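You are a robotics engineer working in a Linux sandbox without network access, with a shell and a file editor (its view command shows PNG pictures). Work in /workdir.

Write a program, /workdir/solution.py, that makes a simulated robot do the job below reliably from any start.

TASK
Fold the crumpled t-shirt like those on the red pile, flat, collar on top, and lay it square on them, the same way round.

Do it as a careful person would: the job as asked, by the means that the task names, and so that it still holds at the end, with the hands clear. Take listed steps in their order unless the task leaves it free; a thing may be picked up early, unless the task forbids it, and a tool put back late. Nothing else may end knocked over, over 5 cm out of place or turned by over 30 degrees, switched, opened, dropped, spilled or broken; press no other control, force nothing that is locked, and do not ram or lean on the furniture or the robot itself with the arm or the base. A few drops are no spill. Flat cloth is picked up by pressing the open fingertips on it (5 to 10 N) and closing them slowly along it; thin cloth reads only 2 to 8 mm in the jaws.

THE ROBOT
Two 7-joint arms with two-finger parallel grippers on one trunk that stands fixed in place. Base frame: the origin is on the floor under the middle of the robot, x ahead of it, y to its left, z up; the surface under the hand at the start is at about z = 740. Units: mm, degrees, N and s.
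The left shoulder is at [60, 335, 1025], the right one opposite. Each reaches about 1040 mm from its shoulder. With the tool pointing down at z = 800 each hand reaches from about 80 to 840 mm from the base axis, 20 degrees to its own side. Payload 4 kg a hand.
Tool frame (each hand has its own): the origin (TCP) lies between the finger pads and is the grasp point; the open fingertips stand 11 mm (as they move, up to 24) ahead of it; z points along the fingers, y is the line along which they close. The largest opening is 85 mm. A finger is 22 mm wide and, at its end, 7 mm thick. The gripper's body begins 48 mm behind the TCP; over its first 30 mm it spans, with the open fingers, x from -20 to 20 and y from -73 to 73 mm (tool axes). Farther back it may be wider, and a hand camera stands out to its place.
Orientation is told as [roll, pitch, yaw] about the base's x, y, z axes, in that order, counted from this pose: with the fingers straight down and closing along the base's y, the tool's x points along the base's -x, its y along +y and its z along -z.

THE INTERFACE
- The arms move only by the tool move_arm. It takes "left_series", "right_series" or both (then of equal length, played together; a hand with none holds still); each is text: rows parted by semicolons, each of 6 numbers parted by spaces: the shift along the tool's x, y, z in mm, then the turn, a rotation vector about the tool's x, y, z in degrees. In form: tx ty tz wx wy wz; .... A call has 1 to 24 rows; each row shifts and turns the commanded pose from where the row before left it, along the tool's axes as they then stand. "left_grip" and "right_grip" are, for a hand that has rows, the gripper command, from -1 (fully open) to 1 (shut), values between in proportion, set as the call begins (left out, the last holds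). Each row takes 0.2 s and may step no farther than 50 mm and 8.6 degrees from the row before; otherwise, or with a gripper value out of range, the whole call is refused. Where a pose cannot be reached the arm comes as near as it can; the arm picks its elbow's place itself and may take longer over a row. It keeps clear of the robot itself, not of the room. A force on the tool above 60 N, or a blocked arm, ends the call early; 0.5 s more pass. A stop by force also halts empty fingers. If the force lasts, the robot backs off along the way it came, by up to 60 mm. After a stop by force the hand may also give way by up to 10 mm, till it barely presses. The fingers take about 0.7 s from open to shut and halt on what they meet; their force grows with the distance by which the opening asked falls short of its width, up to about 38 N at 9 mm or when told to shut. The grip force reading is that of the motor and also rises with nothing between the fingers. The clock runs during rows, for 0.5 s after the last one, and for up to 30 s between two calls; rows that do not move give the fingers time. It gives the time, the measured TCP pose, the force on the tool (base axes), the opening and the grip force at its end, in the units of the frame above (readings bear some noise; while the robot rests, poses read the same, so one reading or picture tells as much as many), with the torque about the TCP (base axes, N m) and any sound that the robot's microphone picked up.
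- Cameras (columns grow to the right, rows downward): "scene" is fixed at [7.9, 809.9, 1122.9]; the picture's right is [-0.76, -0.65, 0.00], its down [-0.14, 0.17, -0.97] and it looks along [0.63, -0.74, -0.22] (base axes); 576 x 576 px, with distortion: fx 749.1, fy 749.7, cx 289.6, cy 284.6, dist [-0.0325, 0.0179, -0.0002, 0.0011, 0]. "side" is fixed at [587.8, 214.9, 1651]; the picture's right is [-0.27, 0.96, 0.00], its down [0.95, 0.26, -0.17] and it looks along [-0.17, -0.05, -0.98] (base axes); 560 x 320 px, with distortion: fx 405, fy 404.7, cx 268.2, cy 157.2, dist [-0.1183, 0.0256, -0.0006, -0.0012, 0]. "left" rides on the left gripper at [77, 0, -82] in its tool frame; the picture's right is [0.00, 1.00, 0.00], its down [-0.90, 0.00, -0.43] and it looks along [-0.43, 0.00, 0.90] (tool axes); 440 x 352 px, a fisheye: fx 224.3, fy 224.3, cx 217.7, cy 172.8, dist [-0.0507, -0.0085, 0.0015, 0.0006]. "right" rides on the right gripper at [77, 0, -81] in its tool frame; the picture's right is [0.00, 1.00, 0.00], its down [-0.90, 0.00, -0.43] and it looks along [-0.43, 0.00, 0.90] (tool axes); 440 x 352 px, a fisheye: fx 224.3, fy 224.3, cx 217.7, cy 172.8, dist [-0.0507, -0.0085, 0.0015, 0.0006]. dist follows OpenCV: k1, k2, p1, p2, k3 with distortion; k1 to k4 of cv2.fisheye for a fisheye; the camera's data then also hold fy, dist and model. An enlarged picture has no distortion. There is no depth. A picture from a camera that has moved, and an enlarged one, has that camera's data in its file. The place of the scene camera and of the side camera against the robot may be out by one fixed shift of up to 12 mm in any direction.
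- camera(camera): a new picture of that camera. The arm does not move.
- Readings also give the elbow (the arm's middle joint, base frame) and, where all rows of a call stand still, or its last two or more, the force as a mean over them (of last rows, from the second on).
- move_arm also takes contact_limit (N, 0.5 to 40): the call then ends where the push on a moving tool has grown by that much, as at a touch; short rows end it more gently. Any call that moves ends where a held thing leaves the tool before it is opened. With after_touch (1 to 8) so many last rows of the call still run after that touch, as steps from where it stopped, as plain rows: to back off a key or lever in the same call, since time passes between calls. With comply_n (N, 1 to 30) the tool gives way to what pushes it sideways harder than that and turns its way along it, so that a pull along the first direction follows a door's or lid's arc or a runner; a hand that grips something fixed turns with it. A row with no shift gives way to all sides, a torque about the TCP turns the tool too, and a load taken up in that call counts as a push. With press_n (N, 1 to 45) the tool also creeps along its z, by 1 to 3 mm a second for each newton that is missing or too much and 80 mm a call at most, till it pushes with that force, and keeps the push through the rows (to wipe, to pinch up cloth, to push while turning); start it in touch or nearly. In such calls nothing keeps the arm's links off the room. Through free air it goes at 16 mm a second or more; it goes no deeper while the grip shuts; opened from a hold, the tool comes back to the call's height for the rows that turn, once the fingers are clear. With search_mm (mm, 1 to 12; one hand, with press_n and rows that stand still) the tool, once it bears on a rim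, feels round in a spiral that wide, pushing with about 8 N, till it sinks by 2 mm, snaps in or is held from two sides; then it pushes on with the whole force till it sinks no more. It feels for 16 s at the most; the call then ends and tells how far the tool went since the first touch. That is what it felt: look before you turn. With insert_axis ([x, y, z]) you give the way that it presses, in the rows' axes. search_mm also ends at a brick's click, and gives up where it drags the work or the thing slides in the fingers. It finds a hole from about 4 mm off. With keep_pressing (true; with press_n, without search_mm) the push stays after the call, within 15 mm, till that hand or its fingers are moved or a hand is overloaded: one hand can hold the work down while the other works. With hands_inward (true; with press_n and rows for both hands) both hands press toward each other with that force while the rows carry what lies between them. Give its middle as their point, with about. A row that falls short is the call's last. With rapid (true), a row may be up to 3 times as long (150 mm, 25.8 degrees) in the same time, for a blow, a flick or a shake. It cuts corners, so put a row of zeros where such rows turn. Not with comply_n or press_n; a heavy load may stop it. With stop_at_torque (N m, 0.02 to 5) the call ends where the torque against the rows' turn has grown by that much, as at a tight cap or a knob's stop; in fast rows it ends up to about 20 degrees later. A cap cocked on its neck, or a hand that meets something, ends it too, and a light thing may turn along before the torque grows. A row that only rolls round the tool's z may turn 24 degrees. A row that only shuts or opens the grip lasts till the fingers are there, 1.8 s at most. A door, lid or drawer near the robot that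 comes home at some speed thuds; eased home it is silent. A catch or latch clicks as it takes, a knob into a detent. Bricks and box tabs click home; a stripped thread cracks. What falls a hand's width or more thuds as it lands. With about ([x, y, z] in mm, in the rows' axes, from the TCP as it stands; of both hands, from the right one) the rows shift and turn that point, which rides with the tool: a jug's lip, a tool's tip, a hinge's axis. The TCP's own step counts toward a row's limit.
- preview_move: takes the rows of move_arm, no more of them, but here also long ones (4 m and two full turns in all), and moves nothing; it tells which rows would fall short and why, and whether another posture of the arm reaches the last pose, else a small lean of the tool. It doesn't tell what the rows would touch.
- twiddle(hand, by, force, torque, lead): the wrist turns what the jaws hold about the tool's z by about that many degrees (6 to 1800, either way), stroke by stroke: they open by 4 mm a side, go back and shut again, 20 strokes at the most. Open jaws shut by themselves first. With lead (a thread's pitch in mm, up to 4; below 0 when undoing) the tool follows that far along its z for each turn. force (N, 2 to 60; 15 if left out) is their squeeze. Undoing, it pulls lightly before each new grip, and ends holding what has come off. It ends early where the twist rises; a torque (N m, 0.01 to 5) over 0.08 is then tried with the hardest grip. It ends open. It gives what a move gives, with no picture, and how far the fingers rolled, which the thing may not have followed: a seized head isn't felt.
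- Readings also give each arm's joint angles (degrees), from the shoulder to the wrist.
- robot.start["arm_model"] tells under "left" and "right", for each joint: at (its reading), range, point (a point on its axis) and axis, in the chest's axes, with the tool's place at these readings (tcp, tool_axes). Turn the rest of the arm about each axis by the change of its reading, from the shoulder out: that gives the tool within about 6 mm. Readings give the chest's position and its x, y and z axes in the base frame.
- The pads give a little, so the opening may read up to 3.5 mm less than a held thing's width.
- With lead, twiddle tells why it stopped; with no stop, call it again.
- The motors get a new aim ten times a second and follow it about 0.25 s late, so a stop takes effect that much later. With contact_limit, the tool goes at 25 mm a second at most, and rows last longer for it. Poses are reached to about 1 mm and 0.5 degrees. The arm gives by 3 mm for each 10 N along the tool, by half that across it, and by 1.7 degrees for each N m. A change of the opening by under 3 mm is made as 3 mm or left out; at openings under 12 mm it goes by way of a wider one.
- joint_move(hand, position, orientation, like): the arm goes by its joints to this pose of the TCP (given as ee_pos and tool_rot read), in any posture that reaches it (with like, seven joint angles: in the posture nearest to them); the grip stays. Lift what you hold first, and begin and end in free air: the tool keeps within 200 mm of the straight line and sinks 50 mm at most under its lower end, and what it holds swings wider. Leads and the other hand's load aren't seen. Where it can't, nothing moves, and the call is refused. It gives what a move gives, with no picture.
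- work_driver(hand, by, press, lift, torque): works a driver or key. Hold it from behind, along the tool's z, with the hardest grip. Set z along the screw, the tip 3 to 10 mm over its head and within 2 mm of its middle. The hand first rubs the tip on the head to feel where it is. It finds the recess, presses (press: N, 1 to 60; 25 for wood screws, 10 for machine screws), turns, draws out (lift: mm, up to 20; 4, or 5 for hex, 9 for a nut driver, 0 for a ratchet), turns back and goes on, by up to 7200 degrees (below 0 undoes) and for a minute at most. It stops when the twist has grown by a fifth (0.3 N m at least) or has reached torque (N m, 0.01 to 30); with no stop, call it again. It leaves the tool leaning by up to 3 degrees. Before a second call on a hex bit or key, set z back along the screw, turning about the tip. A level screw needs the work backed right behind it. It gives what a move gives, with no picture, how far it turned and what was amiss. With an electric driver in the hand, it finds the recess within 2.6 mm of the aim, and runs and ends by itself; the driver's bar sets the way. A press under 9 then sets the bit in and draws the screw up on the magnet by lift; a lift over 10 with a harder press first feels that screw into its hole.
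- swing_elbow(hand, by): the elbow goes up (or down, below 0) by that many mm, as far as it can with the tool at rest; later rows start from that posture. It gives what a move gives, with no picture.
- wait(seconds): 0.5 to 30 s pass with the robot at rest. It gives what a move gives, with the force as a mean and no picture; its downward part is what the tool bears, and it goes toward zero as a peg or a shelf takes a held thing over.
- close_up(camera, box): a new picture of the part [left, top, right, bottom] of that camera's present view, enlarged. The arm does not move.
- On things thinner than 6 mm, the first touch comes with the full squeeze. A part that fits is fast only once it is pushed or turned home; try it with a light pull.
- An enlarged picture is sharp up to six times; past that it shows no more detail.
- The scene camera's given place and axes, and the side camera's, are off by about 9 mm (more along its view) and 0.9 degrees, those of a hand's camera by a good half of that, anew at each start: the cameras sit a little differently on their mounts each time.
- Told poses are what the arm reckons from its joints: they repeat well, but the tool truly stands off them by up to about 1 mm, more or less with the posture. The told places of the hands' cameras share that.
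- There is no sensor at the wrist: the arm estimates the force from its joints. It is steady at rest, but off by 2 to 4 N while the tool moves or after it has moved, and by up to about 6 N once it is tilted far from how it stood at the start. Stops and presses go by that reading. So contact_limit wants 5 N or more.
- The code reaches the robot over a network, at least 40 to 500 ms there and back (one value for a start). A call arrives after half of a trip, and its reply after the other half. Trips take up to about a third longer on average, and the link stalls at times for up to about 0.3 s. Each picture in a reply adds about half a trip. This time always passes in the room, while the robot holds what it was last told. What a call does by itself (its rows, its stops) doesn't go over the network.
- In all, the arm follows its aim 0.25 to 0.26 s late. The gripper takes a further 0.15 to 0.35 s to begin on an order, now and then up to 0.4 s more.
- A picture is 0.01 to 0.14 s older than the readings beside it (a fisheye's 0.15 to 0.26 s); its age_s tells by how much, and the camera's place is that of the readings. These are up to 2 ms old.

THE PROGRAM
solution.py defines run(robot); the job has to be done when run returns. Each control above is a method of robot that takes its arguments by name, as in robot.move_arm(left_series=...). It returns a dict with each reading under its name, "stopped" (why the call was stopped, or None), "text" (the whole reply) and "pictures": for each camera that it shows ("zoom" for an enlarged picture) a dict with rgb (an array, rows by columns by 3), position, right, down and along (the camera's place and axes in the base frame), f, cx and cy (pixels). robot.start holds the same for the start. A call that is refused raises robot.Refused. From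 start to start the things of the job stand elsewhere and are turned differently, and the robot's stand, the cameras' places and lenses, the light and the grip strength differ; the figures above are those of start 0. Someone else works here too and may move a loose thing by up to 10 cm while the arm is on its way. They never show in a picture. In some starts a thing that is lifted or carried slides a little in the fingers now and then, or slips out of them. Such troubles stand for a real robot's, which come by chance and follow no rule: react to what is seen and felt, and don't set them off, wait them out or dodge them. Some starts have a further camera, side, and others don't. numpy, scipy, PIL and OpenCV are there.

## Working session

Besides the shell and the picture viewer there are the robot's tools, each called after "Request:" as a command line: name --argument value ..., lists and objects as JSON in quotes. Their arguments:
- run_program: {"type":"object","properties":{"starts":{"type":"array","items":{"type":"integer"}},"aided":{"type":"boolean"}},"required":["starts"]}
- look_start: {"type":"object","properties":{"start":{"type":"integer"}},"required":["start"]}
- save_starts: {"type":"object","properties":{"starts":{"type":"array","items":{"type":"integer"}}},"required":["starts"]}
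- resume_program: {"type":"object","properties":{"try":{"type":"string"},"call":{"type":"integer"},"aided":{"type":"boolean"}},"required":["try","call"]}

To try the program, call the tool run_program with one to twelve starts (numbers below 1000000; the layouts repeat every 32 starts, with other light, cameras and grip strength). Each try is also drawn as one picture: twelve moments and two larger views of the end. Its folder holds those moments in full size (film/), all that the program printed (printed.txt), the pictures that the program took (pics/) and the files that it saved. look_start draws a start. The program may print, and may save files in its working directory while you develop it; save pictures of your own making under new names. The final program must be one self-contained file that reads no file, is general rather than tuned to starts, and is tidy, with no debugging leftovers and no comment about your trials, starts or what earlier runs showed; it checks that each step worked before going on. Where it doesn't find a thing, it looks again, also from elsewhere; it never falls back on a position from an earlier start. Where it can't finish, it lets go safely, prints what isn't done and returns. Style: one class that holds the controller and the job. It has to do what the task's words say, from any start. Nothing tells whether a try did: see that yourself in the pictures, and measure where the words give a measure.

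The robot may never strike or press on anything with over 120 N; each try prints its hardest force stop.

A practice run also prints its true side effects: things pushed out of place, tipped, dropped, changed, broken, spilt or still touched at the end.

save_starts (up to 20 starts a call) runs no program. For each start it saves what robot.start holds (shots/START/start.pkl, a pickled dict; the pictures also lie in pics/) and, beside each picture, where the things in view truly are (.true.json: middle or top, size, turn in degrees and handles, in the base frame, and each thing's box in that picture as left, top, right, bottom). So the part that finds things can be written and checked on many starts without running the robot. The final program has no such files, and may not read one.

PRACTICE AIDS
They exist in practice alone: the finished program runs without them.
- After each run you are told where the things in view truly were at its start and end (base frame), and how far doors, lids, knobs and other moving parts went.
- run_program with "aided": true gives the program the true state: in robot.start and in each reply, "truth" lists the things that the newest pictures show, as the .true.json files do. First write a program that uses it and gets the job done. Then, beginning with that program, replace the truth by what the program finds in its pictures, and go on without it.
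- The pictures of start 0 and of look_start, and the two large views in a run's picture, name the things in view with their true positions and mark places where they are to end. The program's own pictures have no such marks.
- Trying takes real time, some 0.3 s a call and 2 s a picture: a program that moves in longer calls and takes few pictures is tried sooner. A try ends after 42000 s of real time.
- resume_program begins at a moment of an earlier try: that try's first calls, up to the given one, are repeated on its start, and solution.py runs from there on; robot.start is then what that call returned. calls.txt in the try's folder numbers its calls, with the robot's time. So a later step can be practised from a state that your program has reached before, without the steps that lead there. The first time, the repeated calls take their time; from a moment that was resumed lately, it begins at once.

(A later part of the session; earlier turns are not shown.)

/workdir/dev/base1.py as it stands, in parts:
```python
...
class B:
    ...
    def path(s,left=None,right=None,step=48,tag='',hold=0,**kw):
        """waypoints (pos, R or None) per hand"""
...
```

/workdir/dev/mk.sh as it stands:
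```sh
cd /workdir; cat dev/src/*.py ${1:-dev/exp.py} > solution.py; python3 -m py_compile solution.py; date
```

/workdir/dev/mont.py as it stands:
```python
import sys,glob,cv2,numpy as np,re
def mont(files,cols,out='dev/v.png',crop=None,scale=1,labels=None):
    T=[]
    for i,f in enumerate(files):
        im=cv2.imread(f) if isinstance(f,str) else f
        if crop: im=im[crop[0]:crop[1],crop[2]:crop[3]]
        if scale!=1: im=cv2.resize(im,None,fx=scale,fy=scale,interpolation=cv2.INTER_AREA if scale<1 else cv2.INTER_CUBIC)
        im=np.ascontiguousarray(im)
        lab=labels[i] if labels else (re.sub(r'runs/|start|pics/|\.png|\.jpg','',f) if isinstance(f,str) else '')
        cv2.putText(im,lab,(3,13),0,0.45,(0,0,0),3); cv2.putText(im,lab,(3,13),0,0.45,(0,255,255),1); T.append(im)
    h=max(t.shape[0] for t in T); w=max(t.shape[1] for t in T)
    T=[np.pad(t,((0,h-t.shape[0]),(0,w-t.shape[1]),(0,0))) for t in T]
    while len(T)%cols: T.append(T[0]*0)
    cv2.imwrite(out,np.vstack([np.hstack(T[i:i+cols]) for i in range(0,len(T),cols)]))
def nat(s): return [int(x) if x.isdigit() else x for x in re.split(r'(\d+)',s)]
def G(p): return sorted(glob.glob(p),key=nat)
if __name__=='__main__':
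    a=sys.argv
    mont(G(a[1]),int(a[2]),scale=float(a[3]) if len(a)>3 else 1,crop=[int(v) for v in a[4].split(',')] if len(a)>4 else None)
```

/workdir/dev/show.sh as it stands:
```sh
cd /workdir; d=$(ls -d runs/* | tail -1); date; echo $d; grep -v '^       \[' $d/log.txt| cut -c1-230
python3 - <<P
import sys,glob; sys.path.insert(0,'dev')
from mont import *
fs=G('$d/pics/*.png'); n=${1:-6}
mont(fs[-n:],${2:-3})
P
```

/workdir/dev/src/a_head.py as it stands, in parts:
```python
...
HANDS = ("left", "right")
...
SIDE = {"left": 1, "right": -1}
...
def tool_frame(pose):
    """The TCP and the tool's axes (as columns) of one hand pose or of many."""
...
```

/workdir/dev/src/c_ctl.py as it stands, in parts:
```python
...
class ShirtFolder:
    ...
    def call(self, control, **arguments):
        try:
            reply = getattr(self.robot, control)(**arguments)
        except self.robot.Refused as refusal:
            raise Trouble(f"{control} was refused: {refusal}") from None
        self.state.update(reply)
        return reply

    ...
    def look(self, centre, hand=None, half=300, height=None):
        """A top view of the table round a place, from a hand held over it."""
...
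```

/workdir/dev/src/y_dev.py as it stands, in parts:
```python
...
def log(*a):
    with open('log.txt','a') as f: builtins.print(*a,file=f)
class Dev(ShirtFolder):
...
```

```bash
cd /workdir; sh dev/show.sh
```

```text
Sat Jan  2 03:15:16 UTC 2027
runs/013_start8
   truth {'centre': [505.0, 82.0, 747.0], 'top_z': 766.0, 'own_corners': [[727.0, 37.0, 742.0], [730.0, 128.0, 742.0], [399.0, 67.0, 746.0], [387.0, 81.0, 746.0]], 'lies_open': 0.57, 'neck': [310.0, 86.0, 742.0]}
[    2] #1 t=122.1 run>move 6r  L[525, 145, 799, 90, -8, 0] F[-0.3, -1.3, -0.3] w50.4 R[528, -3, 799, -90, -8, 0] F[-0.7, 0.5, 0.1] w40.0
[    7] #2 t=123.3 run>move 3r  L[527, 143, 741, 90, -8, 0] F[-1.7, -1.8, 2.4] w50.4 R[531, -6, 741, -90, -8, 0] F[-0.3, 1.1, 3.4] w40.0
[   56] #3 t=126.6 run>grip 1r  L[528, 143, 744, 90, -8, 0] F[-0.6, -1.2, 9.8] w6.5 R[531, -5, 743, -90, -9, 0] F[-0.4, 0.9, 5.1] w5.2
[  138] #4 t=129.3 run>move 11r  L[425, 142, 995, 90, -8, 0] F[-1.3, -1.0, 0.8] w5.9 R[428, -6, 997, -90, -8, 0] F[0.0, 1.4, -0.3] w4.9
   truth {'centre': [425.0, 83.0, 909.0], 'top_z': 1018.0, 'own_corners': [[444.0, 25.0, 807.0], [445.0, 123.0, 815.0], [429.0, 71.0, 856.0], [429.0, 40.0, 838.0]], 'lies_open': 0.12, 'neck': [402.0, 101.0, 797.0]}
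[  245] #9 t=132.8 run>move 12r  L[662, 147, 749, 90, -8, 0] F[-2.5, -1.0, 7.4] w6.5 R[663, -2, 747, -90, -8, 0] F[-0.6, 0.9, 3.1] w5.2
[  271] #10 t=134.9 run>grip 1r  L[663, 147, 751, 90, -8, 0] F[-0.3, -1.2, 0.6] w23.9 R[663, -2, 746, -90, -8, 0] F[-0.2, 0.8, 2.3] w23.9
[  280] #11 t=135.9 run>move 2r  L[673, 147, 805, 90, -8, 0] F[0.4, -1.1, -0.3] w23.9 R[678, -1, 810, -90, -8, 0] F[-0.9, 1.5, -1.0] w23.9
[  282] #12 t=139.3 look>travel>move 8r  L[520, 101, 1180, -27, 18, 0] F[-2.2, -0.8, -1.6] w85.1 R[330, -620, 1071, -45, 0, 0] F[-1.1, 1.0, 0.1] w85.1
   truth {'centre': [577.0, 87.0, 753.0], 'top_z': 774.0, 'own_corners': [[490.0, 29.0, 747.0], [502.0, 129.0, 750.0], [528.0, 74.0, 748.0], [508.0, 39.0, 754.0]], 'lies_open': 0.32, 'neck': [464.0, 104.0, 742.0]}
```

View /workdir/dev/v.png

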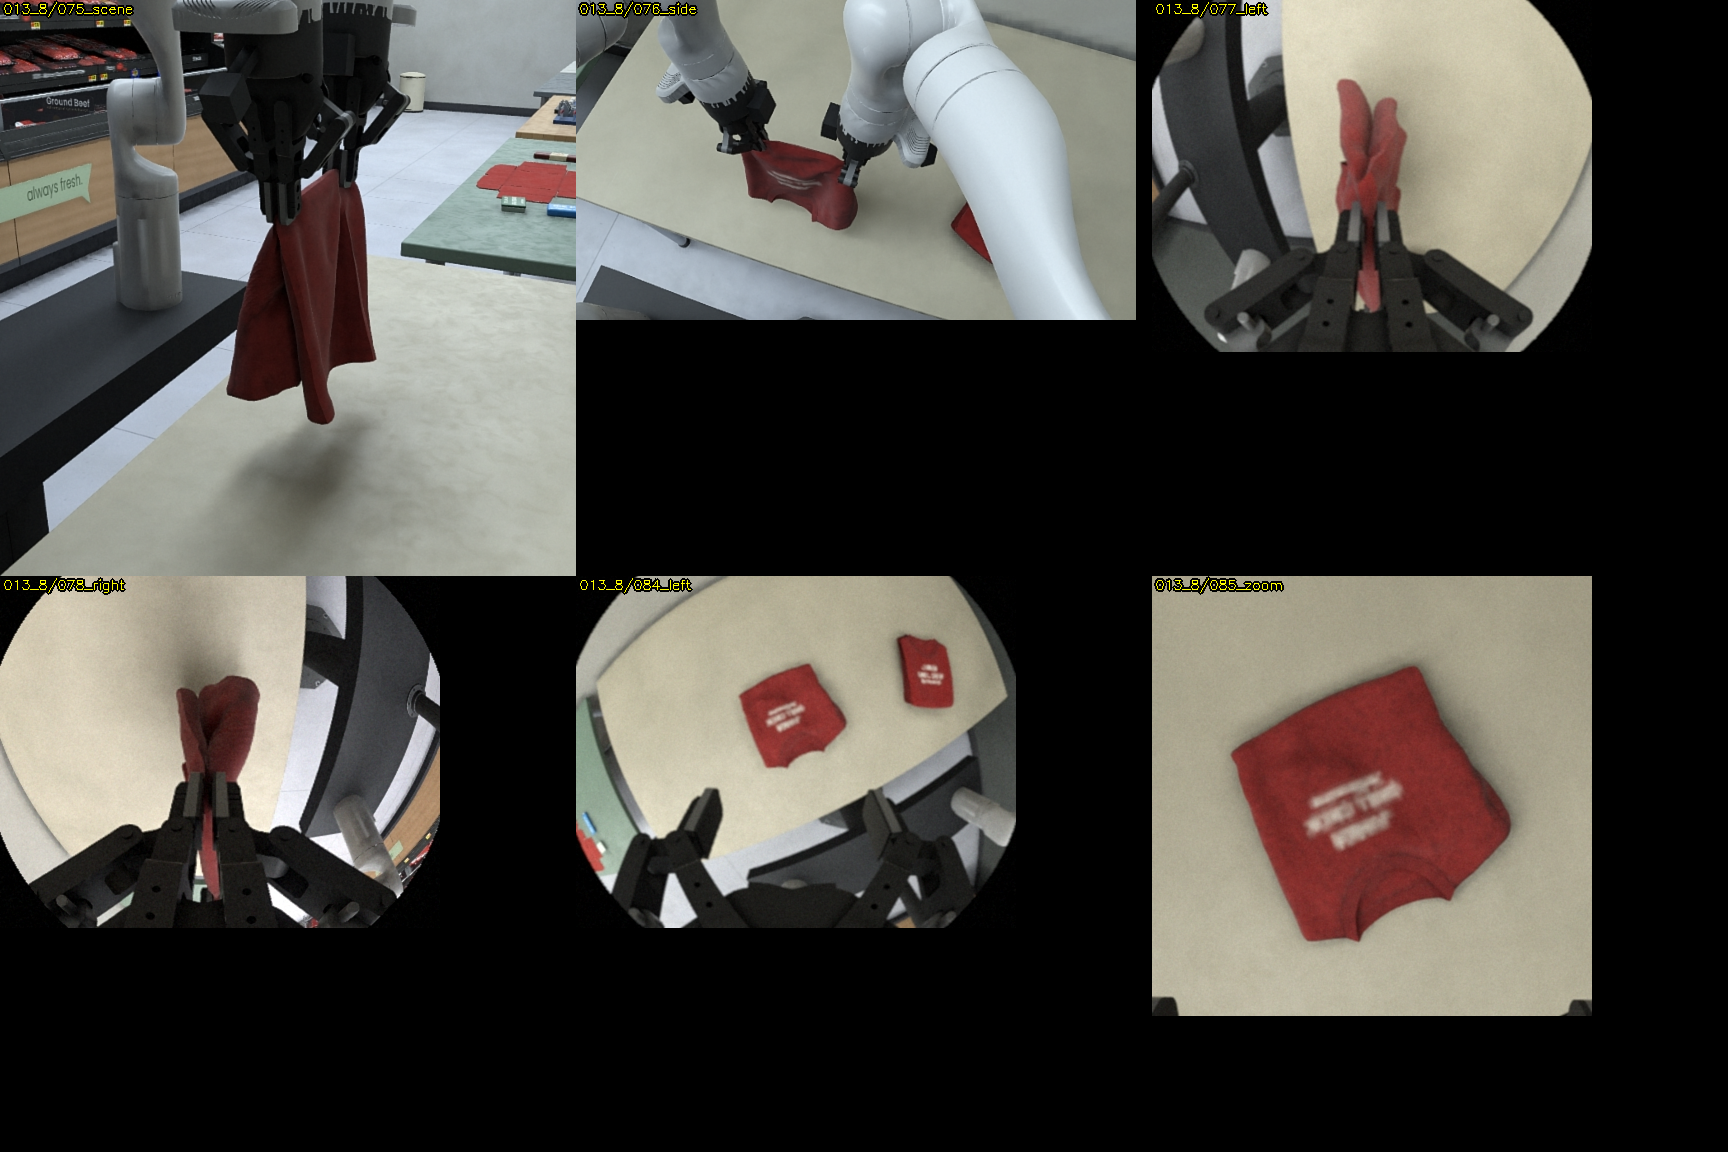

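```bash
cd /workdir; python3 - <<'E'
import sys; sys.path.insert(0,'dev')
from mont import *
fs=G('runs/006*/o*_B.png')+G('runs/006*/o*_C.png')+G('runs/006*/o*_SS.png')
mont(fs,7,crop=(130,430,290,660),scale=0.62)
E
ls runs/005_start1 runs/004_start1
```

```text
runs/004_start1:
calls.txt
film
film.png
o01_heap.png
o02_laid.png
pics
printed.txt
solution.py

runs/005_start1:
calls.txt
film
film.png
log.txt
o01_heap.png
o02_A.png
o03_B.png
o04_C.png
o05_D.png
pics
printed.txt
solution.py
zoom.png
```

View /workdir/dev/v.png

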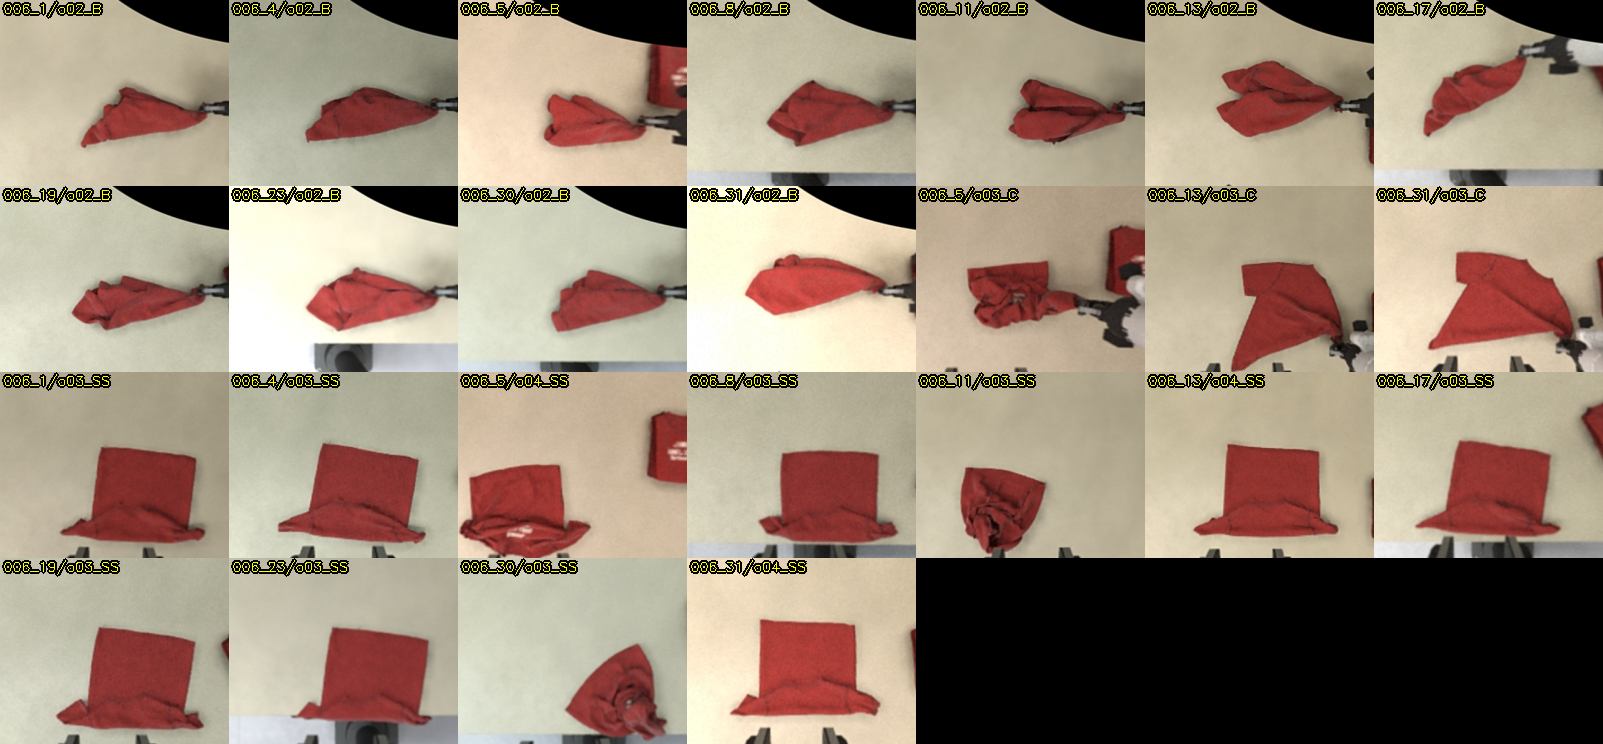

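```bash
cd /workdir; cp dev/exp.py dev/exp013.py; cat > dev/exp.py <<'E'
def run(robot):
    b=Dev(robot); out={'start':{k:v for k,v in robot.start.items() if k!='pictures'}}
    for h in HANDS:
        tcp,axes=tool_frame([400,SIDE[h]*380,1190,0,20,0])
        b.call('joint_move',hand=h,position=[float(v) for v in tcp],orientation=[float(v) for v in Rotation.from_matrix(axes*[-1,1,-1]).as_euler('xyz',degrees=True)],like=[0,10,0,75,0,75,0])
    b.call('wait',seconds=0.5)
    T=[]
    for h in HANDS:
        r=b.call('camera',camera=h); out[h]=r['pictures'][h]; t=r['truth']; T+=t['things'] if isinstance(t,dict) else t
    out['truth']=T
    pile=[t for t in T if t['name'].startswith('folded')][0]; heap=[t for t in T if t['name'].startswith('red')][0]
    b.look(np.array(pile['centre'][:2]),half=220,height=780); out['pile']=b.state['pictures']['zoom']
    b.look(np.array(heap['centre'][:2]),half=300); out['heap']=b.state['pictures']['zoom']
    r=robot.preview_move(left_series='0 0 -900 0 0 0;0 0 900 0 0 0',right_series='0 0 0 0 0 0;0 0 0 0 0 0'); log(r)
    r=robot.preview_move(left_series='0 0 10 0 0 0'); log(r)
    pickle.dump(out,open('survey.pkl','wb'))
E
sh dev/mk.sh
```

```text
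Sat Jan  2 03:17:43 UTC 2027
```

Request:
run_program --starts '[0,1,2,3,4,5,6,7,8,9,10,11]' --aided true

```text
start 0: the program crashed; ended at 17 s after 5 calls; force stops 0; side effects: none; picture: runs/014_start0/film.png
truly, at the start (base frame, mm): red kids t-shirt middle [618.0, 325.0, 766.0], its own corners (two of the hem, then the upper outer ends) [[637.0, 324.0, 741.0], [586.0, 369.0, 741.0], [555.0, 396.0, 745.0], [703.0, 276.0, 741.0]], the middle of its top edge [582.0, 435.0, 741.0], 24% lying open; folded kids t-shirt middle [595.0, -15.0, 771.0], turned -96.0 degrees; folded kids t-shirt middle [605.0, -18.0, 750.0], turned -98.0 degrees
truly, at the end (base frame, mm): red kids t-shirt middle [618.0, 325.0, 766.0], its own corners (two of the hem, then the upper outer ends) [[637.0, 324.0, 741.0], [586.0, 369.0, 741.0], [555.0, 396.0, 745.0], [703.0, 276.0, 741.0]], the middle of its top edge [582.0, 435.0, 741.0], 24% lying open
Traceback (most recent call last):
  File "solution.py", line 408, in run
    pile=[t for t in T if t['name'].startswith('folded')][0]; heap=[t for t in T if t['name'].startswith('red')][0]
         ~~~~~~~~~~~~~~~~~~~~~~~~~~~~~~~~~~~~~~~~~~~~~~~~^^^
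IndexError: list index out of range

start 1: the program ran to its end; ended at 20 s after 13 calls; force stops 0; side effects: none; picture: runs/014_start1/film.png
truly, at the start (base frame, mm): red kids t-shirt middle [451.0, -53.0, 766.0], its own corners (two of the hem, then the upper outer ends) [[467.0, -63.0, 741.0], [445.0, 0.0, 741.0], [430.0, 40.0, 745.0], [502.0, -138.0, 741.0]], the middle of its top edge [472.0, 60.0, 741.0], 24% lying open; folded kids t-shirt middle [396.0, -361.0, 771.0], turned -109.0 degrees; folded kids t-shirt middle [406.0, -359.0, 750.0], turned -112.0 degrees
truly, at the end (base frame, mm): red kids t-shirt middle [451.0, -53.0, 766.0], its own corners (two of the hem, then the upper outer ends) [[467.0, -63.0, 741.0], [445.0, 0.0, 741.0], [430.0, 40.0, 745.0], [502.0, -138.0, 741.0]], the middle of its top edge [472.0, 60.0, 741.0], 24% lying open

start 2: the program crashed; ended at 17 s after 5 calls; force stops 0; side effects: none; picture: runs/014_start2/film.png
truly, at the start (base frame, mm): red kids t-shirt middle [605.0, 61.0, 766.0], its own corners (two of the hem, then the upper outer ends) [[621.0, 49.0, 741.0], [604.0, 114.0, 741.0], [593.0, 155.0, 745.0], [648.0, -28.0, 741.0]], the middle of its top edge [637.0, 171.0, 741.0], 24% lying open; folded kids t-shirt middle [640.0, -241.0, 771.0], turned -60.0 degrees; folded kids t-shirt middle [646.0, -236.0, 750.0], turned -63.0 degrees
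truly, at the end (base frame, mm): red kids t-shirt middle [605.0, 61.0, 766.0], its own corners (two of the hem, then the upper outer ends) [[621.0, 49.0, 741.0], [604.0, 114.0, 741.0], [593.0, 155.0, 745.0], [648.0, -28.0, 741.0]], the middle of its top edge [637.0, 171.0, 741.0], 24% lying open
Traceback (most recent call last):
  File "solution.py", line 408, in run
    pile=[t for t in T if t['name'].startswith('folded')][0]; heap=[t for t in T if t['name'].startswith('red')][0]
         ~~~~~~~~~~~~~~~~~~~~~~~~~~~~~~~~~~~~~~~~~~~~~~~~^^^
IndexError: list index out of range

start 3: the program crashed; ended at 17 s after 5 calls; force stops 0; side effects: none; picture: runs/014_start3/film.png
truly, at the start (base frame, mm): red kids t-shirt middle [489.0, 324.0, 766.0], its own corners (two of the hem, then the upper outer ends) [[508.0, 320.0, 741.0], [466.0, 372.0, 741.0], [439.0, 405.0, 745.0], [565.0, 261.0, 741.0]], the middle of its top edge [473.0, 438.0, 741.0], 24% lying open; folded kids t-shirt middle [428.0, -31.0, 771.0], turned -85.0 degrees; folded kids t-shirt middle [440.0, -24.0, 750.0], turned -88.0 degrees
truly, at the end (base frame, mm): red kids t-shirt middle [489.0, 324.0, 766.0], its own corners (two of the hem, then the upper outer ends) [[508.0, 320.0, 741.0], [466.0, 372.0, 741.0], [439.0, 405.0, 745.0], [565.0, 261.0, 741.0]], the middle of its top edge [473.0, 438.0, 741.0], 24% lying open
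Traceback (most recent call last):
  File "solution.py", line 408, in run
    pile=[t for t in T if t['name'].startswith('folded')][0]; heap=[t for t in T if t['name'].startswith('red')][0]
         ~~~~~~~~~~~~~~~~~~~~~~~~~~~~~~~~~~~~~~~~~~~~~~~~^^^
IndexError: list index out of range

start 4: the program crashed; ended at 16 s after 5 calls; force stops 0; side effects: none; picture: runs/014_start4/film.png
truly, at the start (base frame, mm): red kids t-shirt middle [492.0, 9.0, 766.0], its own corners (two of the hem, then the upper outer ends) [[507.0, -4.0, 741.0], [494.0, 62.0, 741.0], [486.0, 103.0, 745.0], [530.0, -83.0, 741.0]], the middle of its top edge [531.0, 117.0, 741.0], 24% lying open; folded kids t-shirt middle [530.0, -348.0, 771.0], turned -123.0 degrees; folded kids t-shirt middle [538.0, -346.0, 750.0], turned -125.0 degrees
truly, at the end (base frame, mm): red kids t-shirt middle [492.0, 9.0, 766.0], its own corners (two of the hem, then the upper outer ends) [[507.0, -4.0, 741.0], [494.0, 62.0, 741.0], [486.0, 103.0, 745.0], [530.0, -83.0, 741.0]], the middle of its top edge [531.0, 117.0, 741.0], 24% lying open
Traceback (most recent call last):
  File "solution.py", line 408, in run
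    pile=[t for t in T if t['name'].startswith('folded')][0]; heap=[t for t in T if t['name'].startswith('red')][0]
         ~~~~~~~~~~~~~~~~~~~~~~~~~~~~~~~~~~~~~~~~~~~~~~~~^^^
IndexError: list index out of range

start 5: the program crashed; ended at 17 s after 5 calls; force stops 0; side effects: none; picture: runs/014_start5/film.png
truly, at the start (base frame, mm): red kids t-shirt middle [516.0, 113.0, 766.0], its own corners (two of the hem, then the upper outer ends) [[534.0, 110.0, 741.0], [491.0, 161.0, 741.0], [464.0, 193.0, 745.0], [593.0, 52.0, 741.0]], the middle of its top edge [496.0, 227.0, 741.0], 24% lying open; folded kids t-shirt middle [599.0, -186.0, 771.0], turned -93.0 degrees; folded kids t-shirt middle [609.0, -186.0, 750.0], turned -96.0 degrees
truly, at the end (base frame, mm): red kids t-shirt middle [516.0, 113.0, 766.0], its own corners (two of the hem, then the upper outer ends) [[534.0, 110.0, 741.0], [491.0, 161.0, 741.0], [464.0, 193.0, 745.0], [593.0, 52.0, 741.0]], the middle of its top edge [496.0, 227.0, 741.0], 24% lying open
Traceback (most recent call last):
  File "solution.py", line 408, in run
    pile=[t for t in T if t['name'].startswith('folded')][0]; heap=[t for t in T if t['name'].startswith('red')][0]
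         ~~~~~~~~~~~~~~~~~~~~~~~~~~~~~~~~~~~~~~~~~~~~~~~~^^^
IndexError: list index out of range

start 6: the program crashed; ended at 17 s after 5 calls; force stops 0; side effects: none; picture: runs/014_start6/film.png
truly, at the start (base frame, mm): red kids t-shirt middle [619.0, 192.0, 766.0], its own corners (two of the hem, then the upper outer ends) [[635.0, 182.0, 741.0], [613.0, 245.0, 741.0], [598.0, 285.0, 745.0], [670.0, 107.0, 741.0]], the middle of its top edge [641.0, 305.0, 741.0], 24% lying open; folded kids t-shirt middle [650.0, -76.0, 771.0], turned -122.0 degrees; folded kids t-shirt middle [658.0, -73.0, 750.0], turned -124.0 degrees
truly, at the end (base frame, mm): red kids t-shirt middle [619.0, 192.0, 766.0], its own corners (two of the hem, then the upper outer ends) [[635.0, 182.0, 741.0], [613.0, 245.0, 741.0], [598.0, 285.0, 745.0], [670.0, 107.0, 741.0]], the middle of its top edge [641.0, 305.0, 741.0], 24% lying open
Traceback (most recent call last):
  File "solution.py", line 408, in run
    pile=[t for t in T if t['name'].startswith('folded')][0]; heap=[t for t in T if t['name'].startswith('red')][0]
         ~~~~~~~~~~~~~~~~~~~~~~~~~~~~~~~~~~~~~~~~~~~~~~~~^^^
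IndexError: list index out of range

start 7: the program crashed; ended at 17 s after 5 calls; force stops 0; side effects: none; picture: runs/014_start7/film.png
truly, at the start (base frame, mm): red kids t-shirt middle [610.0, 398.0, 766.0], its own corners (two of the hem, then the upper outer ends) [[627.0, 390.0, 741.0], [598.0, 451.0, 741.0], [580.0, 489.0, 745.0], [669.0, 319.0, 741.0]], the middle of its top edge [620.0, 513.0, 741.0], 24% lying open; folded kids t-shirt middle [617.0, 122.0, 771.0], turned -111.0 degrees; folded kids t-shirt middle [627.0, 125.0, 750.0], turned -114.0 degrees
truly, at the end (base frame, mm): red kids t-shirt middle [610.0, 398.0, 766.0], its own corners (two of the hem, then the upper outer ends) [[627.0, 390.0, 741.0], [598.0, 451.0, 741.0], [580.0, 489.0, 745.0], [669.0, 319.0, 741.0]], the middle of its top edge [620.0, 513.0, 741.0], 24% lying open
Traceback (most recent call last):
  File "solution.py", line 408, in run
    pile=[t for t in T if t['name'].startswith('folded')][0]; heap=[t for t in T if t['name'].startswith('red')][0]
         ~~~~~~~~~~~~~~~~~~~~~~~~~~~~~~~~~~~~~~~~~~~~~~~~^^^
IndexError: list index out of range

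start 8: the program crashed; ended at 16 s after 5 calls; force stops 0; side effects: none; picture: runs/014_start8/film.png
truly, at the start (base frame, mm): red kids t-shirt middle [578.0, 24.0, 766.0], its own corners (two of the hem, then the upper outer ends) [[596.0, 18.0, 741.0], [559.0, 74.0, 741.0], [536.0, 109.0, 745.0], [648.0, -47.0, 741.0]], the middle of its top edge [572.0, 138.0, 741.0], 24% lying open; folded kids t-shirt middle [520.0, -338.0, 771.0], turned -112.0 degrees; folded kids t-shirt middle [529.0, -334.0, 750.0], turned -115.0 degrees
truly, at the end (base frame, mm): red kids t-shirt middle [578.0, 24.0, 766.0], its own corners (two of the hem, then the upper outer ends) [[596.0, 18.0, 741.0], [559.0, 74.0, 741.0], [536.0, 109.0, 745.0], [648.0, -47.0, 741.0]], the middle of its top edge [572.0, 138.0, 741.0], 24% lying open
Traceback (most recent call last):
  File "solution.py", line 408, in run
    pile=[t for t in T if t['name'].startswith('folded')][0]; heap=[t for t in T if t['name'].startswith('red')][0]
         ~~~~~~~~~~~~~~~~~~~~~~~~~~~~~~~~~~~~~~~~~~~~~~~~^^^
IndexError: list index out of range

start 9: the program crashed; ended at 18 s after 5 calls; force stops 0; side effects: none; picture: runs/014_start9/film.png
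truly, at the start (base frame, mm): red kids t-shirt middle [473.0, 390.0, 766.0], its own corners (two of the hem, then the upper outer ends) [[492.0, 390.0, 741.0], [441.0, 433.0, 741.0], [409.0, 460.0, 745.0], [560.0, 342.0, 741.0]], the middle of its top edge [435.0, 499.0, 741.0], 24% lying open; folded kids t-shirt middle [400.0, 86.0, 771.0], turned -117.0 degrees; folded kids t-shirt middle [409.0, 90.0, 750.0], turned -120.0 degrees
truly, at the end (base frame, mm): red kids t-shirt middle [473.0, 390.0, 766.0], its own corners (two of the hem, then the upper outer ends) [[492.0, 390.0, 741.0], [441.0, 433.0, 741.0], [409.0, 460.0, 745.0], [560.0, 342.0, 741.0]], the middle of its top edge [435.0, 499.0, 741.0], 24% lying open
Traceback (most recent call last):
  File "solution.py", line 408, in run
    pile=[t for t in T if t['name'].startswith('folded')][0]; heap=[t for t in T if t['name'].startswith('red')][0]
         ~~~~~~~~~~~~~~~~~~~~~~~~~~~~~~~~~~~~~~~~~~~~~~~~^^^
IndexError: list index out of range

start 10: the program crashed; ended at 18 s after 5 calls; force stops 0; side effects: none; picture: runs/014_start10/film.png
truly, at the start (base frame, mm): red kids t-shirt middle [586.0, 334.0, 766.0], its own corners (two of the hem, then the upper outer ends) [[605.0, 330.0, 741.0], [563.0, 382.0, 741.0], [537.0, 415.0, 745.0], [661.0, 270.0, 741.0]], the middle of its top edge [571.0, 448.0, 741.0], 24% lying open; folded kids t-shirt middle [487.0, 22.0, 771.0], turned -95.0 degrees; folded kids t-shirt middle [497.0, 20.0, 750.0], turned -98.0 degrees
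truly, at the end (base frame, mm): red kids t-shirt middle [586.0, 334.0, 766.0], its own corners (two of the hem, then the upper outer ends) [[605.0, 330.0, 741.0], [563.0, 382.0, 741.0], [537.0, 415.0, 745.0], [661.0, 270.0, 741.0]], the middle of its top edge [571.0, 448.0, 741.0], 24% lying open
Traceback (most recent call last):
  File "solution.py", line 408, in run
    pile=[t for t in T if t['name'].startswith('folded')][0]; heap=[t for t in T if t['name'].startswith('red')][0]
         ~~~~~~~~~~~~~~~~~~~~~~~~~~~~~~~~~~~~~~~~~~~~~~~~^^^
IndexError: list index out of range

start 11: the program crashed; ended at 16 s after 5 calls; force stops 0; side effects: none; picture: runs/014_start11/film.png
truly, at the start (base frame, mm): red kids t-shirt middle [455.0, -17.0, 766.0], its own corners (two of the hem, then the upper outer ends) [[472.0, -24.0, 741.0], [440.0, 34.0, 741.0], [419.0, 71.0, 745.0], [519.0, -93.0, 741.0]], the middle of its top edge [458.0, 98.0, 741.0], 24% lying open; folded kids t-shirt middle [544.0, -444.0, 771.0], turned -68.0 degrees; folded kids t-shirt middle [552.0, -436.0, 750.0], turned -70.0 degrees
truly, at the end (base frame, mm): red kids t-shirt middle [455.0, -17.0, 766.0], its own corners (two of the hem, then the upper outer ends) [[472.0, -24.0, 741.0], [440.0, 34.0, 741.0], [419.0, 71.0, 745.0], [519.0, -93.0, 741.0]], the middle of its top edge [458.0, 98.0, 741.0], 24% lying open
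Traceback (most recent call last):
  File "solution.py", line 408, in run
    pile=[t for t in T if t['name'].startswith('folded')][0]; heap=[t for t in T if t['name'].startswith('red')][0]
         ~~~~~~~~~~~~~~~~~~~~~~~~~~~~~~~~~~~~~~~~~~~~~~~~^^^
IndexError: list index out of range
```

```bash
cd /workdir && ls && ls dev dev/src && cat dev/mk.sh && cat dev/src/a_head.py dev/src/b_see.py
```

```text
__pycache__
dev
pics
runs
shots
solution.py
start0
dev:
base0.py
base1.py
exp.py
exp011.py
exp012.py
exp013.py
geo.py
kin.py
lay.py
lg.py
mk.sh
mont.py
ov0.png
ov1.png
ov2.png
ov2.py
ov3.png
overview.py
show.sh
src
t.py
tab.png
v.png
v1.png

dev/src:
a_head.py
b_see.py
c_ctl.py
y_dev.py
cd /workdir; cat dev/src/*.py ${1:-dev/exp.py} > solution.py; python3 -m py_compile solution.py; date
"""Folds a crumpled t-shirt like those on the pile and lays it square on them.

A hand pose is six numbers: the place of the fingertips, then yaw (the side that the
hand's camera is on), pitch (about the closing line) and roll, in degrees.
"""
import itertools

import cv2
import numpy as np
from scipy import ndimage, optimize
from scipy.spatial.transform import Rotation

HANDS = ("left", "right")
OTHER = {"left": "right", "right": "left"}
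SIDE = {"left": 1, "right": -1}

# The arms.
SHOULDER = {"left": np.array([60.0, 335.0, 1025.0]), "right": np.array([60.0, -335.0, 1025.0])}
UPPER_ARM, FOREARM, HAND_LENGTH, FINGERTIP = 420.0, 315.0, 309.5, 24.0
# Balls that cover a hand: place in the tool's axes, and radius.
HAND_BALLS = np.array([(0, 0, -245, 46), (0, 0, -185, 46), (0, 0, -130, 44), (0, 35, -70, 32),
                       (0, -35, -70, 32), (77, 0, -90, 28), (58, 22, -175, 26),
                       (58, -22, -175, 26), (0, 0, -10, 22)], float)
RADII = np.r_[55, 62, 68, 62, 56, 52, 50, HAND_BALLS[:, 3]]


def unit(degrees):
    a = np.radians(degrees)
    return np.stack([np.cos(a), np.sin(a)], -1)


def heading(v):
    return np.degrees(np.arctan2(v[..., 1], v[..., 0]))


def wrap(degrees, period=360):
    return (degrees + period / 2) % period - period / 2


def length(v):
    return np.linalg.norm(v, axis=-1)


def tip_offset(axes):
    """From the TCP to the point under the fingertips that is level with their lowest edge."""
    offset = FINGERTIP * axes[..., 2]
    offset[..., 2] -= 11 * np.abs(axes[..., 2, 0]) + 4 * np.abs(axes[..., 2, 1])
    return offset


def tool_frame(pose):
    """The TCP and the tool's axes (as columns) of one hand pose or of many."""
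    pose = np.asarray(pose, float)
    angles = pose[..., [3, 5, 4]].reshape(-1, 3) * [1, 1, -1]
    axes = Rotation.from_euler("ZXY", angles, degrees=True).as_matrix() * [1, -1, -1]
    axes = axes.reshape(pose.shape[:-1] + (3, 3))
    return pose[..., :3] - tip_offset(axes), axes


def arm_model(hand, pose, floor):
    """Ball centres along an arm, and by how far it is past each of its own limits."""
    tcp, axes = tool_frame(pose)
    shoulder = SHOULDER[hand]
    wrist = tcp - HAND_LENGTH * axes[..., 2]
    reach = length(wrist - shoulder)
    out = (wrist - shoulder) / reach[..., None]
    span = np.clip(reach, 200, UPPER_ARM + FOREARM - 2)[..., None]
    along = (UPPER_ARM ** 2 - FOREARM ** 2 + span ** 2) / (2 * span)
    up = np.array([0, 0, 1.0]) - out * out[..., 2:]
    elbow = shoulder + along * out + np.sqrt(UPPER_ARM ** 2 - along ** 2) * up / length(up)[..., None]
    links = [shoulder + t * (elbow - shoulder) for t in (0.35, 0.7, 1)]
    links += [elbow + t * (wrist - elbow) for t in (0.25, 0.5, 0.75, 1)]
    palm = tcp[..., None, :] + HAND_BALLS[:, :3] @ np.swapaxes(axes, -1, -2)
    forearm = (wrist - elbow) / length(wrist - elbow)[..., None]
    bend = np.degrees(np.arccos(np.clip((forearm * axes[..., 2]).sum(-1), -1, 1)))
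    twist = np.abs(wrap(pose[..., 3] - heading(pose[..., :2] - shoulder[:2])))
    low = (floor + 10 + HAND_BALLS[:-1, 3] - palm[..., :-1, 2]).max(-1)
    excess = np.stack([(reach - 720) / 2, (300 - reach) / 4, (bend - 106) / 1.5,
                       (twist - 125) / 4, low / 2], -1)
    return np.concatenate([np.stack(links, -2), palm], -2), np.maximum(excess, 0)


def strain(poses, floor):
    """By how far both arms are past their limits or too near each other, at each pose."""
    (left, a), (right, b) = (arm_model(hand, poses[hand], floor) for hand in HANDS)
    square = ((left ** 2).sum(-1)[..., :, None] + (right ** 2).sum(-1)[..., None, :]
              - 2 * left @ np.swapaxes(right, -1, -2))
    gap = np.sqrt(np.maximum(square, 1)) - RADII[:, None] - RADII
    return np.concatenate([a, b, np.maximum(25 - gap.min(-1), 0) / 4], -1)


def ease(wanted, give, floor, rounds=10):
    """Turns the hands as little as needed for both arms to follow their tracks.

    wanted and give hold, for each hand, poses and the degrees by which each angle may
    readily differ. Returns the poses, the cost of the changes and the strain that is left.
    """
    base = np.stack([wanted[hand] for hand in HANDS])
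    base[..., 3] = np.unwrap(base[..., 3], period=360)
    scale = np.stack([give[hand] for hand in HANDS])
    free = np.flatnonzero(scale > 0)

    def poses_at(x):
        change = np.zeros((len(x), scale.size))
        change[:, free] = x
        change = change.reshape((-1,) + scale.shape) * scale
        return base + np.concatenate([0 * change, change], -1), change

    def strain_along(poses):
        between = [poses[:, :, :-1] + t * np.diff(poses, axis=2) for t in (1 / 3, 2 / 3)]
        return strain(dict(zip(HANDS, np.swapaxes(np.concatenate([poses] + between, 2), 0, 1))), floor)

    def residuals(x):
        poses, change = poses_at(x)
        limits = strain_along(poses)
        drift = np.diff(change, axis=2) / [30, 18, 30]
        return np.hstack([x, drift.reshape(len(x), -1), limits.reshape(len(x), -1)])

    x = np.zeros(len(free))
    for _ in range(rounds):
        r = residuals(x + np.vstack([0 * x, 1e-3 * np.eye(len(x))]))
        jacobian = (r[1:] - r[0]).T / 1e-3
        step = -np.linalg.solve(jacobian.T @ jacobian, jacobian.T @ r[0])
        tries = x + np.array([0, 0.05, 0.15, 0.35, 0.65, 1])[:, None] * step
        costs = (residuals(tries) ** 2).sum(1)
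        x = tries[costs.argmin()]
        if costs.min() > 0.995 * costs[0]:
            break
    poses = poses_at(x[None])[0]
    return dict(zip(HANDS, poses[0])), float(costs.min()), float(strain_along(poses).max())


def turned_round(track):
    """The same track with the hand's camera on the other side."""
    return np.asarray(track, float) * [1, 1, 1, 1, -1, -1] + [0, 0, 0, 180, 0, 0]


def best_plan(tracks, give, floor, orders=(HANDS, HANDS[::-1])):
    """Shares two tracks out between the hands in the way that suits the arms best."""
    plans = []
    for order in orders:
        for flips in itertools.product((False, True), repeat=2):
            wanted = {hand: turned_round(track) if flip else np.array(track, float)
                      for hand, track, flip in zip(order, tracks, flips)}
            twist = [np.abs(wrap(w[:, 3] - heading(w[:, :2] - SHOULDER[hand][:2]))).max()
                     for hand, w in wanted.items()]
            if max(twist) < 165:
                poses, cost, left = ease(wanted, {hand: give for hand in HANDS}, floor)
                plans.append((cost + sum(twist) / 200, left, poses))
    return min(plans, key=lambda plan: plan[0]) if plans else (np.inf, np.inf, None)


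# Top views: GRID millimetres a pixel, x up and y to the left, from this corner.
GRID, CORNER, VIEW_SHAPE = 2.0, np.array([1100.0, 1100.0]), (500, 1050)

# Half the outline of the open shirt: millimetres from its middle line and down from the collar.
HALF_OUTLINE = np.array([(0, 12), (25, 9), (49, 0), (75, 17), (130, 40), (185, 68), (240, 102),
                         (193, 177), (156, 175), (153, 416)], float)
OUTLINE = np.vstack([HALF_OUTLINE, HALF_OUTLINE[:0:-1] * [-1, 1]])
HALF_BODY, SHIRT_LENGTH = HALF_OUTLINE[-1]


def project(picture, points):
    """Pixels of points in the base frame; those out of sight get negative ones."""
    d = points - np.asarray(picture["position"])
    x, y, z = (d @ np.asarray(picture[axis]) for axis in ("right", "down", "along"))
    if picture.get("model") == "fisheye":
        radius = np.hypot(x, y) + 1e-9
        angle = np.arctan2(radius, z)
        scale = angle * np.polyval([*picture["dist"][::-1], 1], angle ** 2) / radius
        hidden = angle > 1.3
    else:
        scale, hidden = 1 / np.maximum(z, 1e-6), z <= 0
    pixels = np.stack([x * scale * picture["f"] + picture["cx"],
                       y * scale * picture.get("fy", picture["f"]) + picture["cy"]], -1)
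    pixels[hidden] = -1e4
    return pixels


def to_table(cells):
    return CORNER - GRID * np.asarray(cells, float)


def to_cells(points):
    return (CORNER - np.asarray(points, float)) / GRID


def top_view(picture, height):
    """The picture as it falls on a level plane; black where it shows nothing."""
    points = to_table(np.moveaxis(np.indices(VIEW_SHAPE), 0, -1))
    pixels = project(picture, np.dstack([points, np.full(VIEW_SHAPE, height)])).astype(np.float32)
    return cv2.remap(np.ascontiguousarray(picture["rgb"]), pixels[..., 0], pixels[..., 1], cv2.INTER_LINEAR)


def red_mask(image):
    r, g, b = np.moveaxis(cv2.GaussianBlur(image.astype(np.float32), (0, 0), 0.8), -1, 0)
    return (r > 1.55 * g + 5) & (r > 1.4 * b + 5)


def place(frame, points):
    """Shirt coordinates on the table, for a frame of (x, y of the collar, heading)."""
    points = np.asarray(points, float)
    return frame[:2] + points[..., :1] * unit(frame[2] + 90) - points[..., 1:] * unit(frame[2])


def resample(polygon, spacing):
    ring = np.vstack([polygon, polygon[:1]])
    run = np.r_[0, np.cumsum(length(np.diff(ring, axis=0)))]
    at = np.linspace(0, run[-1], int(run[-1] / spacing), endpoint=False)
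    return np.stack([np.interp(at, run, ring[:, k]) for k in (0, 1)], -1)


def edge_distance(mask):
    """A function that gives the distance of table points from the mask's edge, negative inside."""
    inside = mask.astype(np.uint8)
    field = GRID * (cv2.distanceTransform(1 - inside, cv2.DIST_L2, 5) - cv2.distanceTransform(inside, cv2.DIST_L2, 5))
    return lambda points: ndimage.map_coordinates(field, np.moveaxis(to_cells(points), -1, 0), order=1, mode="nearest")


def tucked(points, left, right):
    """Outline points as they lie once the sides beyond these two lines are folded away."""
    x = np.clip(points[:, 0], right, left)
    top = np.interp(np.abs(x), *HALF_OUTLINE[:7].T)
    return np.stack([x, np.maximum(points[:, 1], top)], -1)


def fit_outline(mask, frame, folds=()):
    """Fits the shirt's outline, with the given (side, line) folds, to the mask."""
    distance, points = edge_distance(mask), resample(OUTLINE, 8)

    def misfit(p):
        lines = {1: 999, -1: 999, **{side: line for (side, _), line in zip(folds, p[3:])}}
        return distance(place(p[:3], tucked(points, lines[1], -lines[-1])))

    start = np.r_[frame, [line for _, line in folds]]
    for scale in (15, 4):
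        start = optimize.least_squares(misfit, start, loss="cauchy", f_scale=scale,
                                       x_scale=[1, 1, 0.25] + [1] * len(folds), diff_step=1e-3).x
    return start[:3], start[3:], misfit(start)
```

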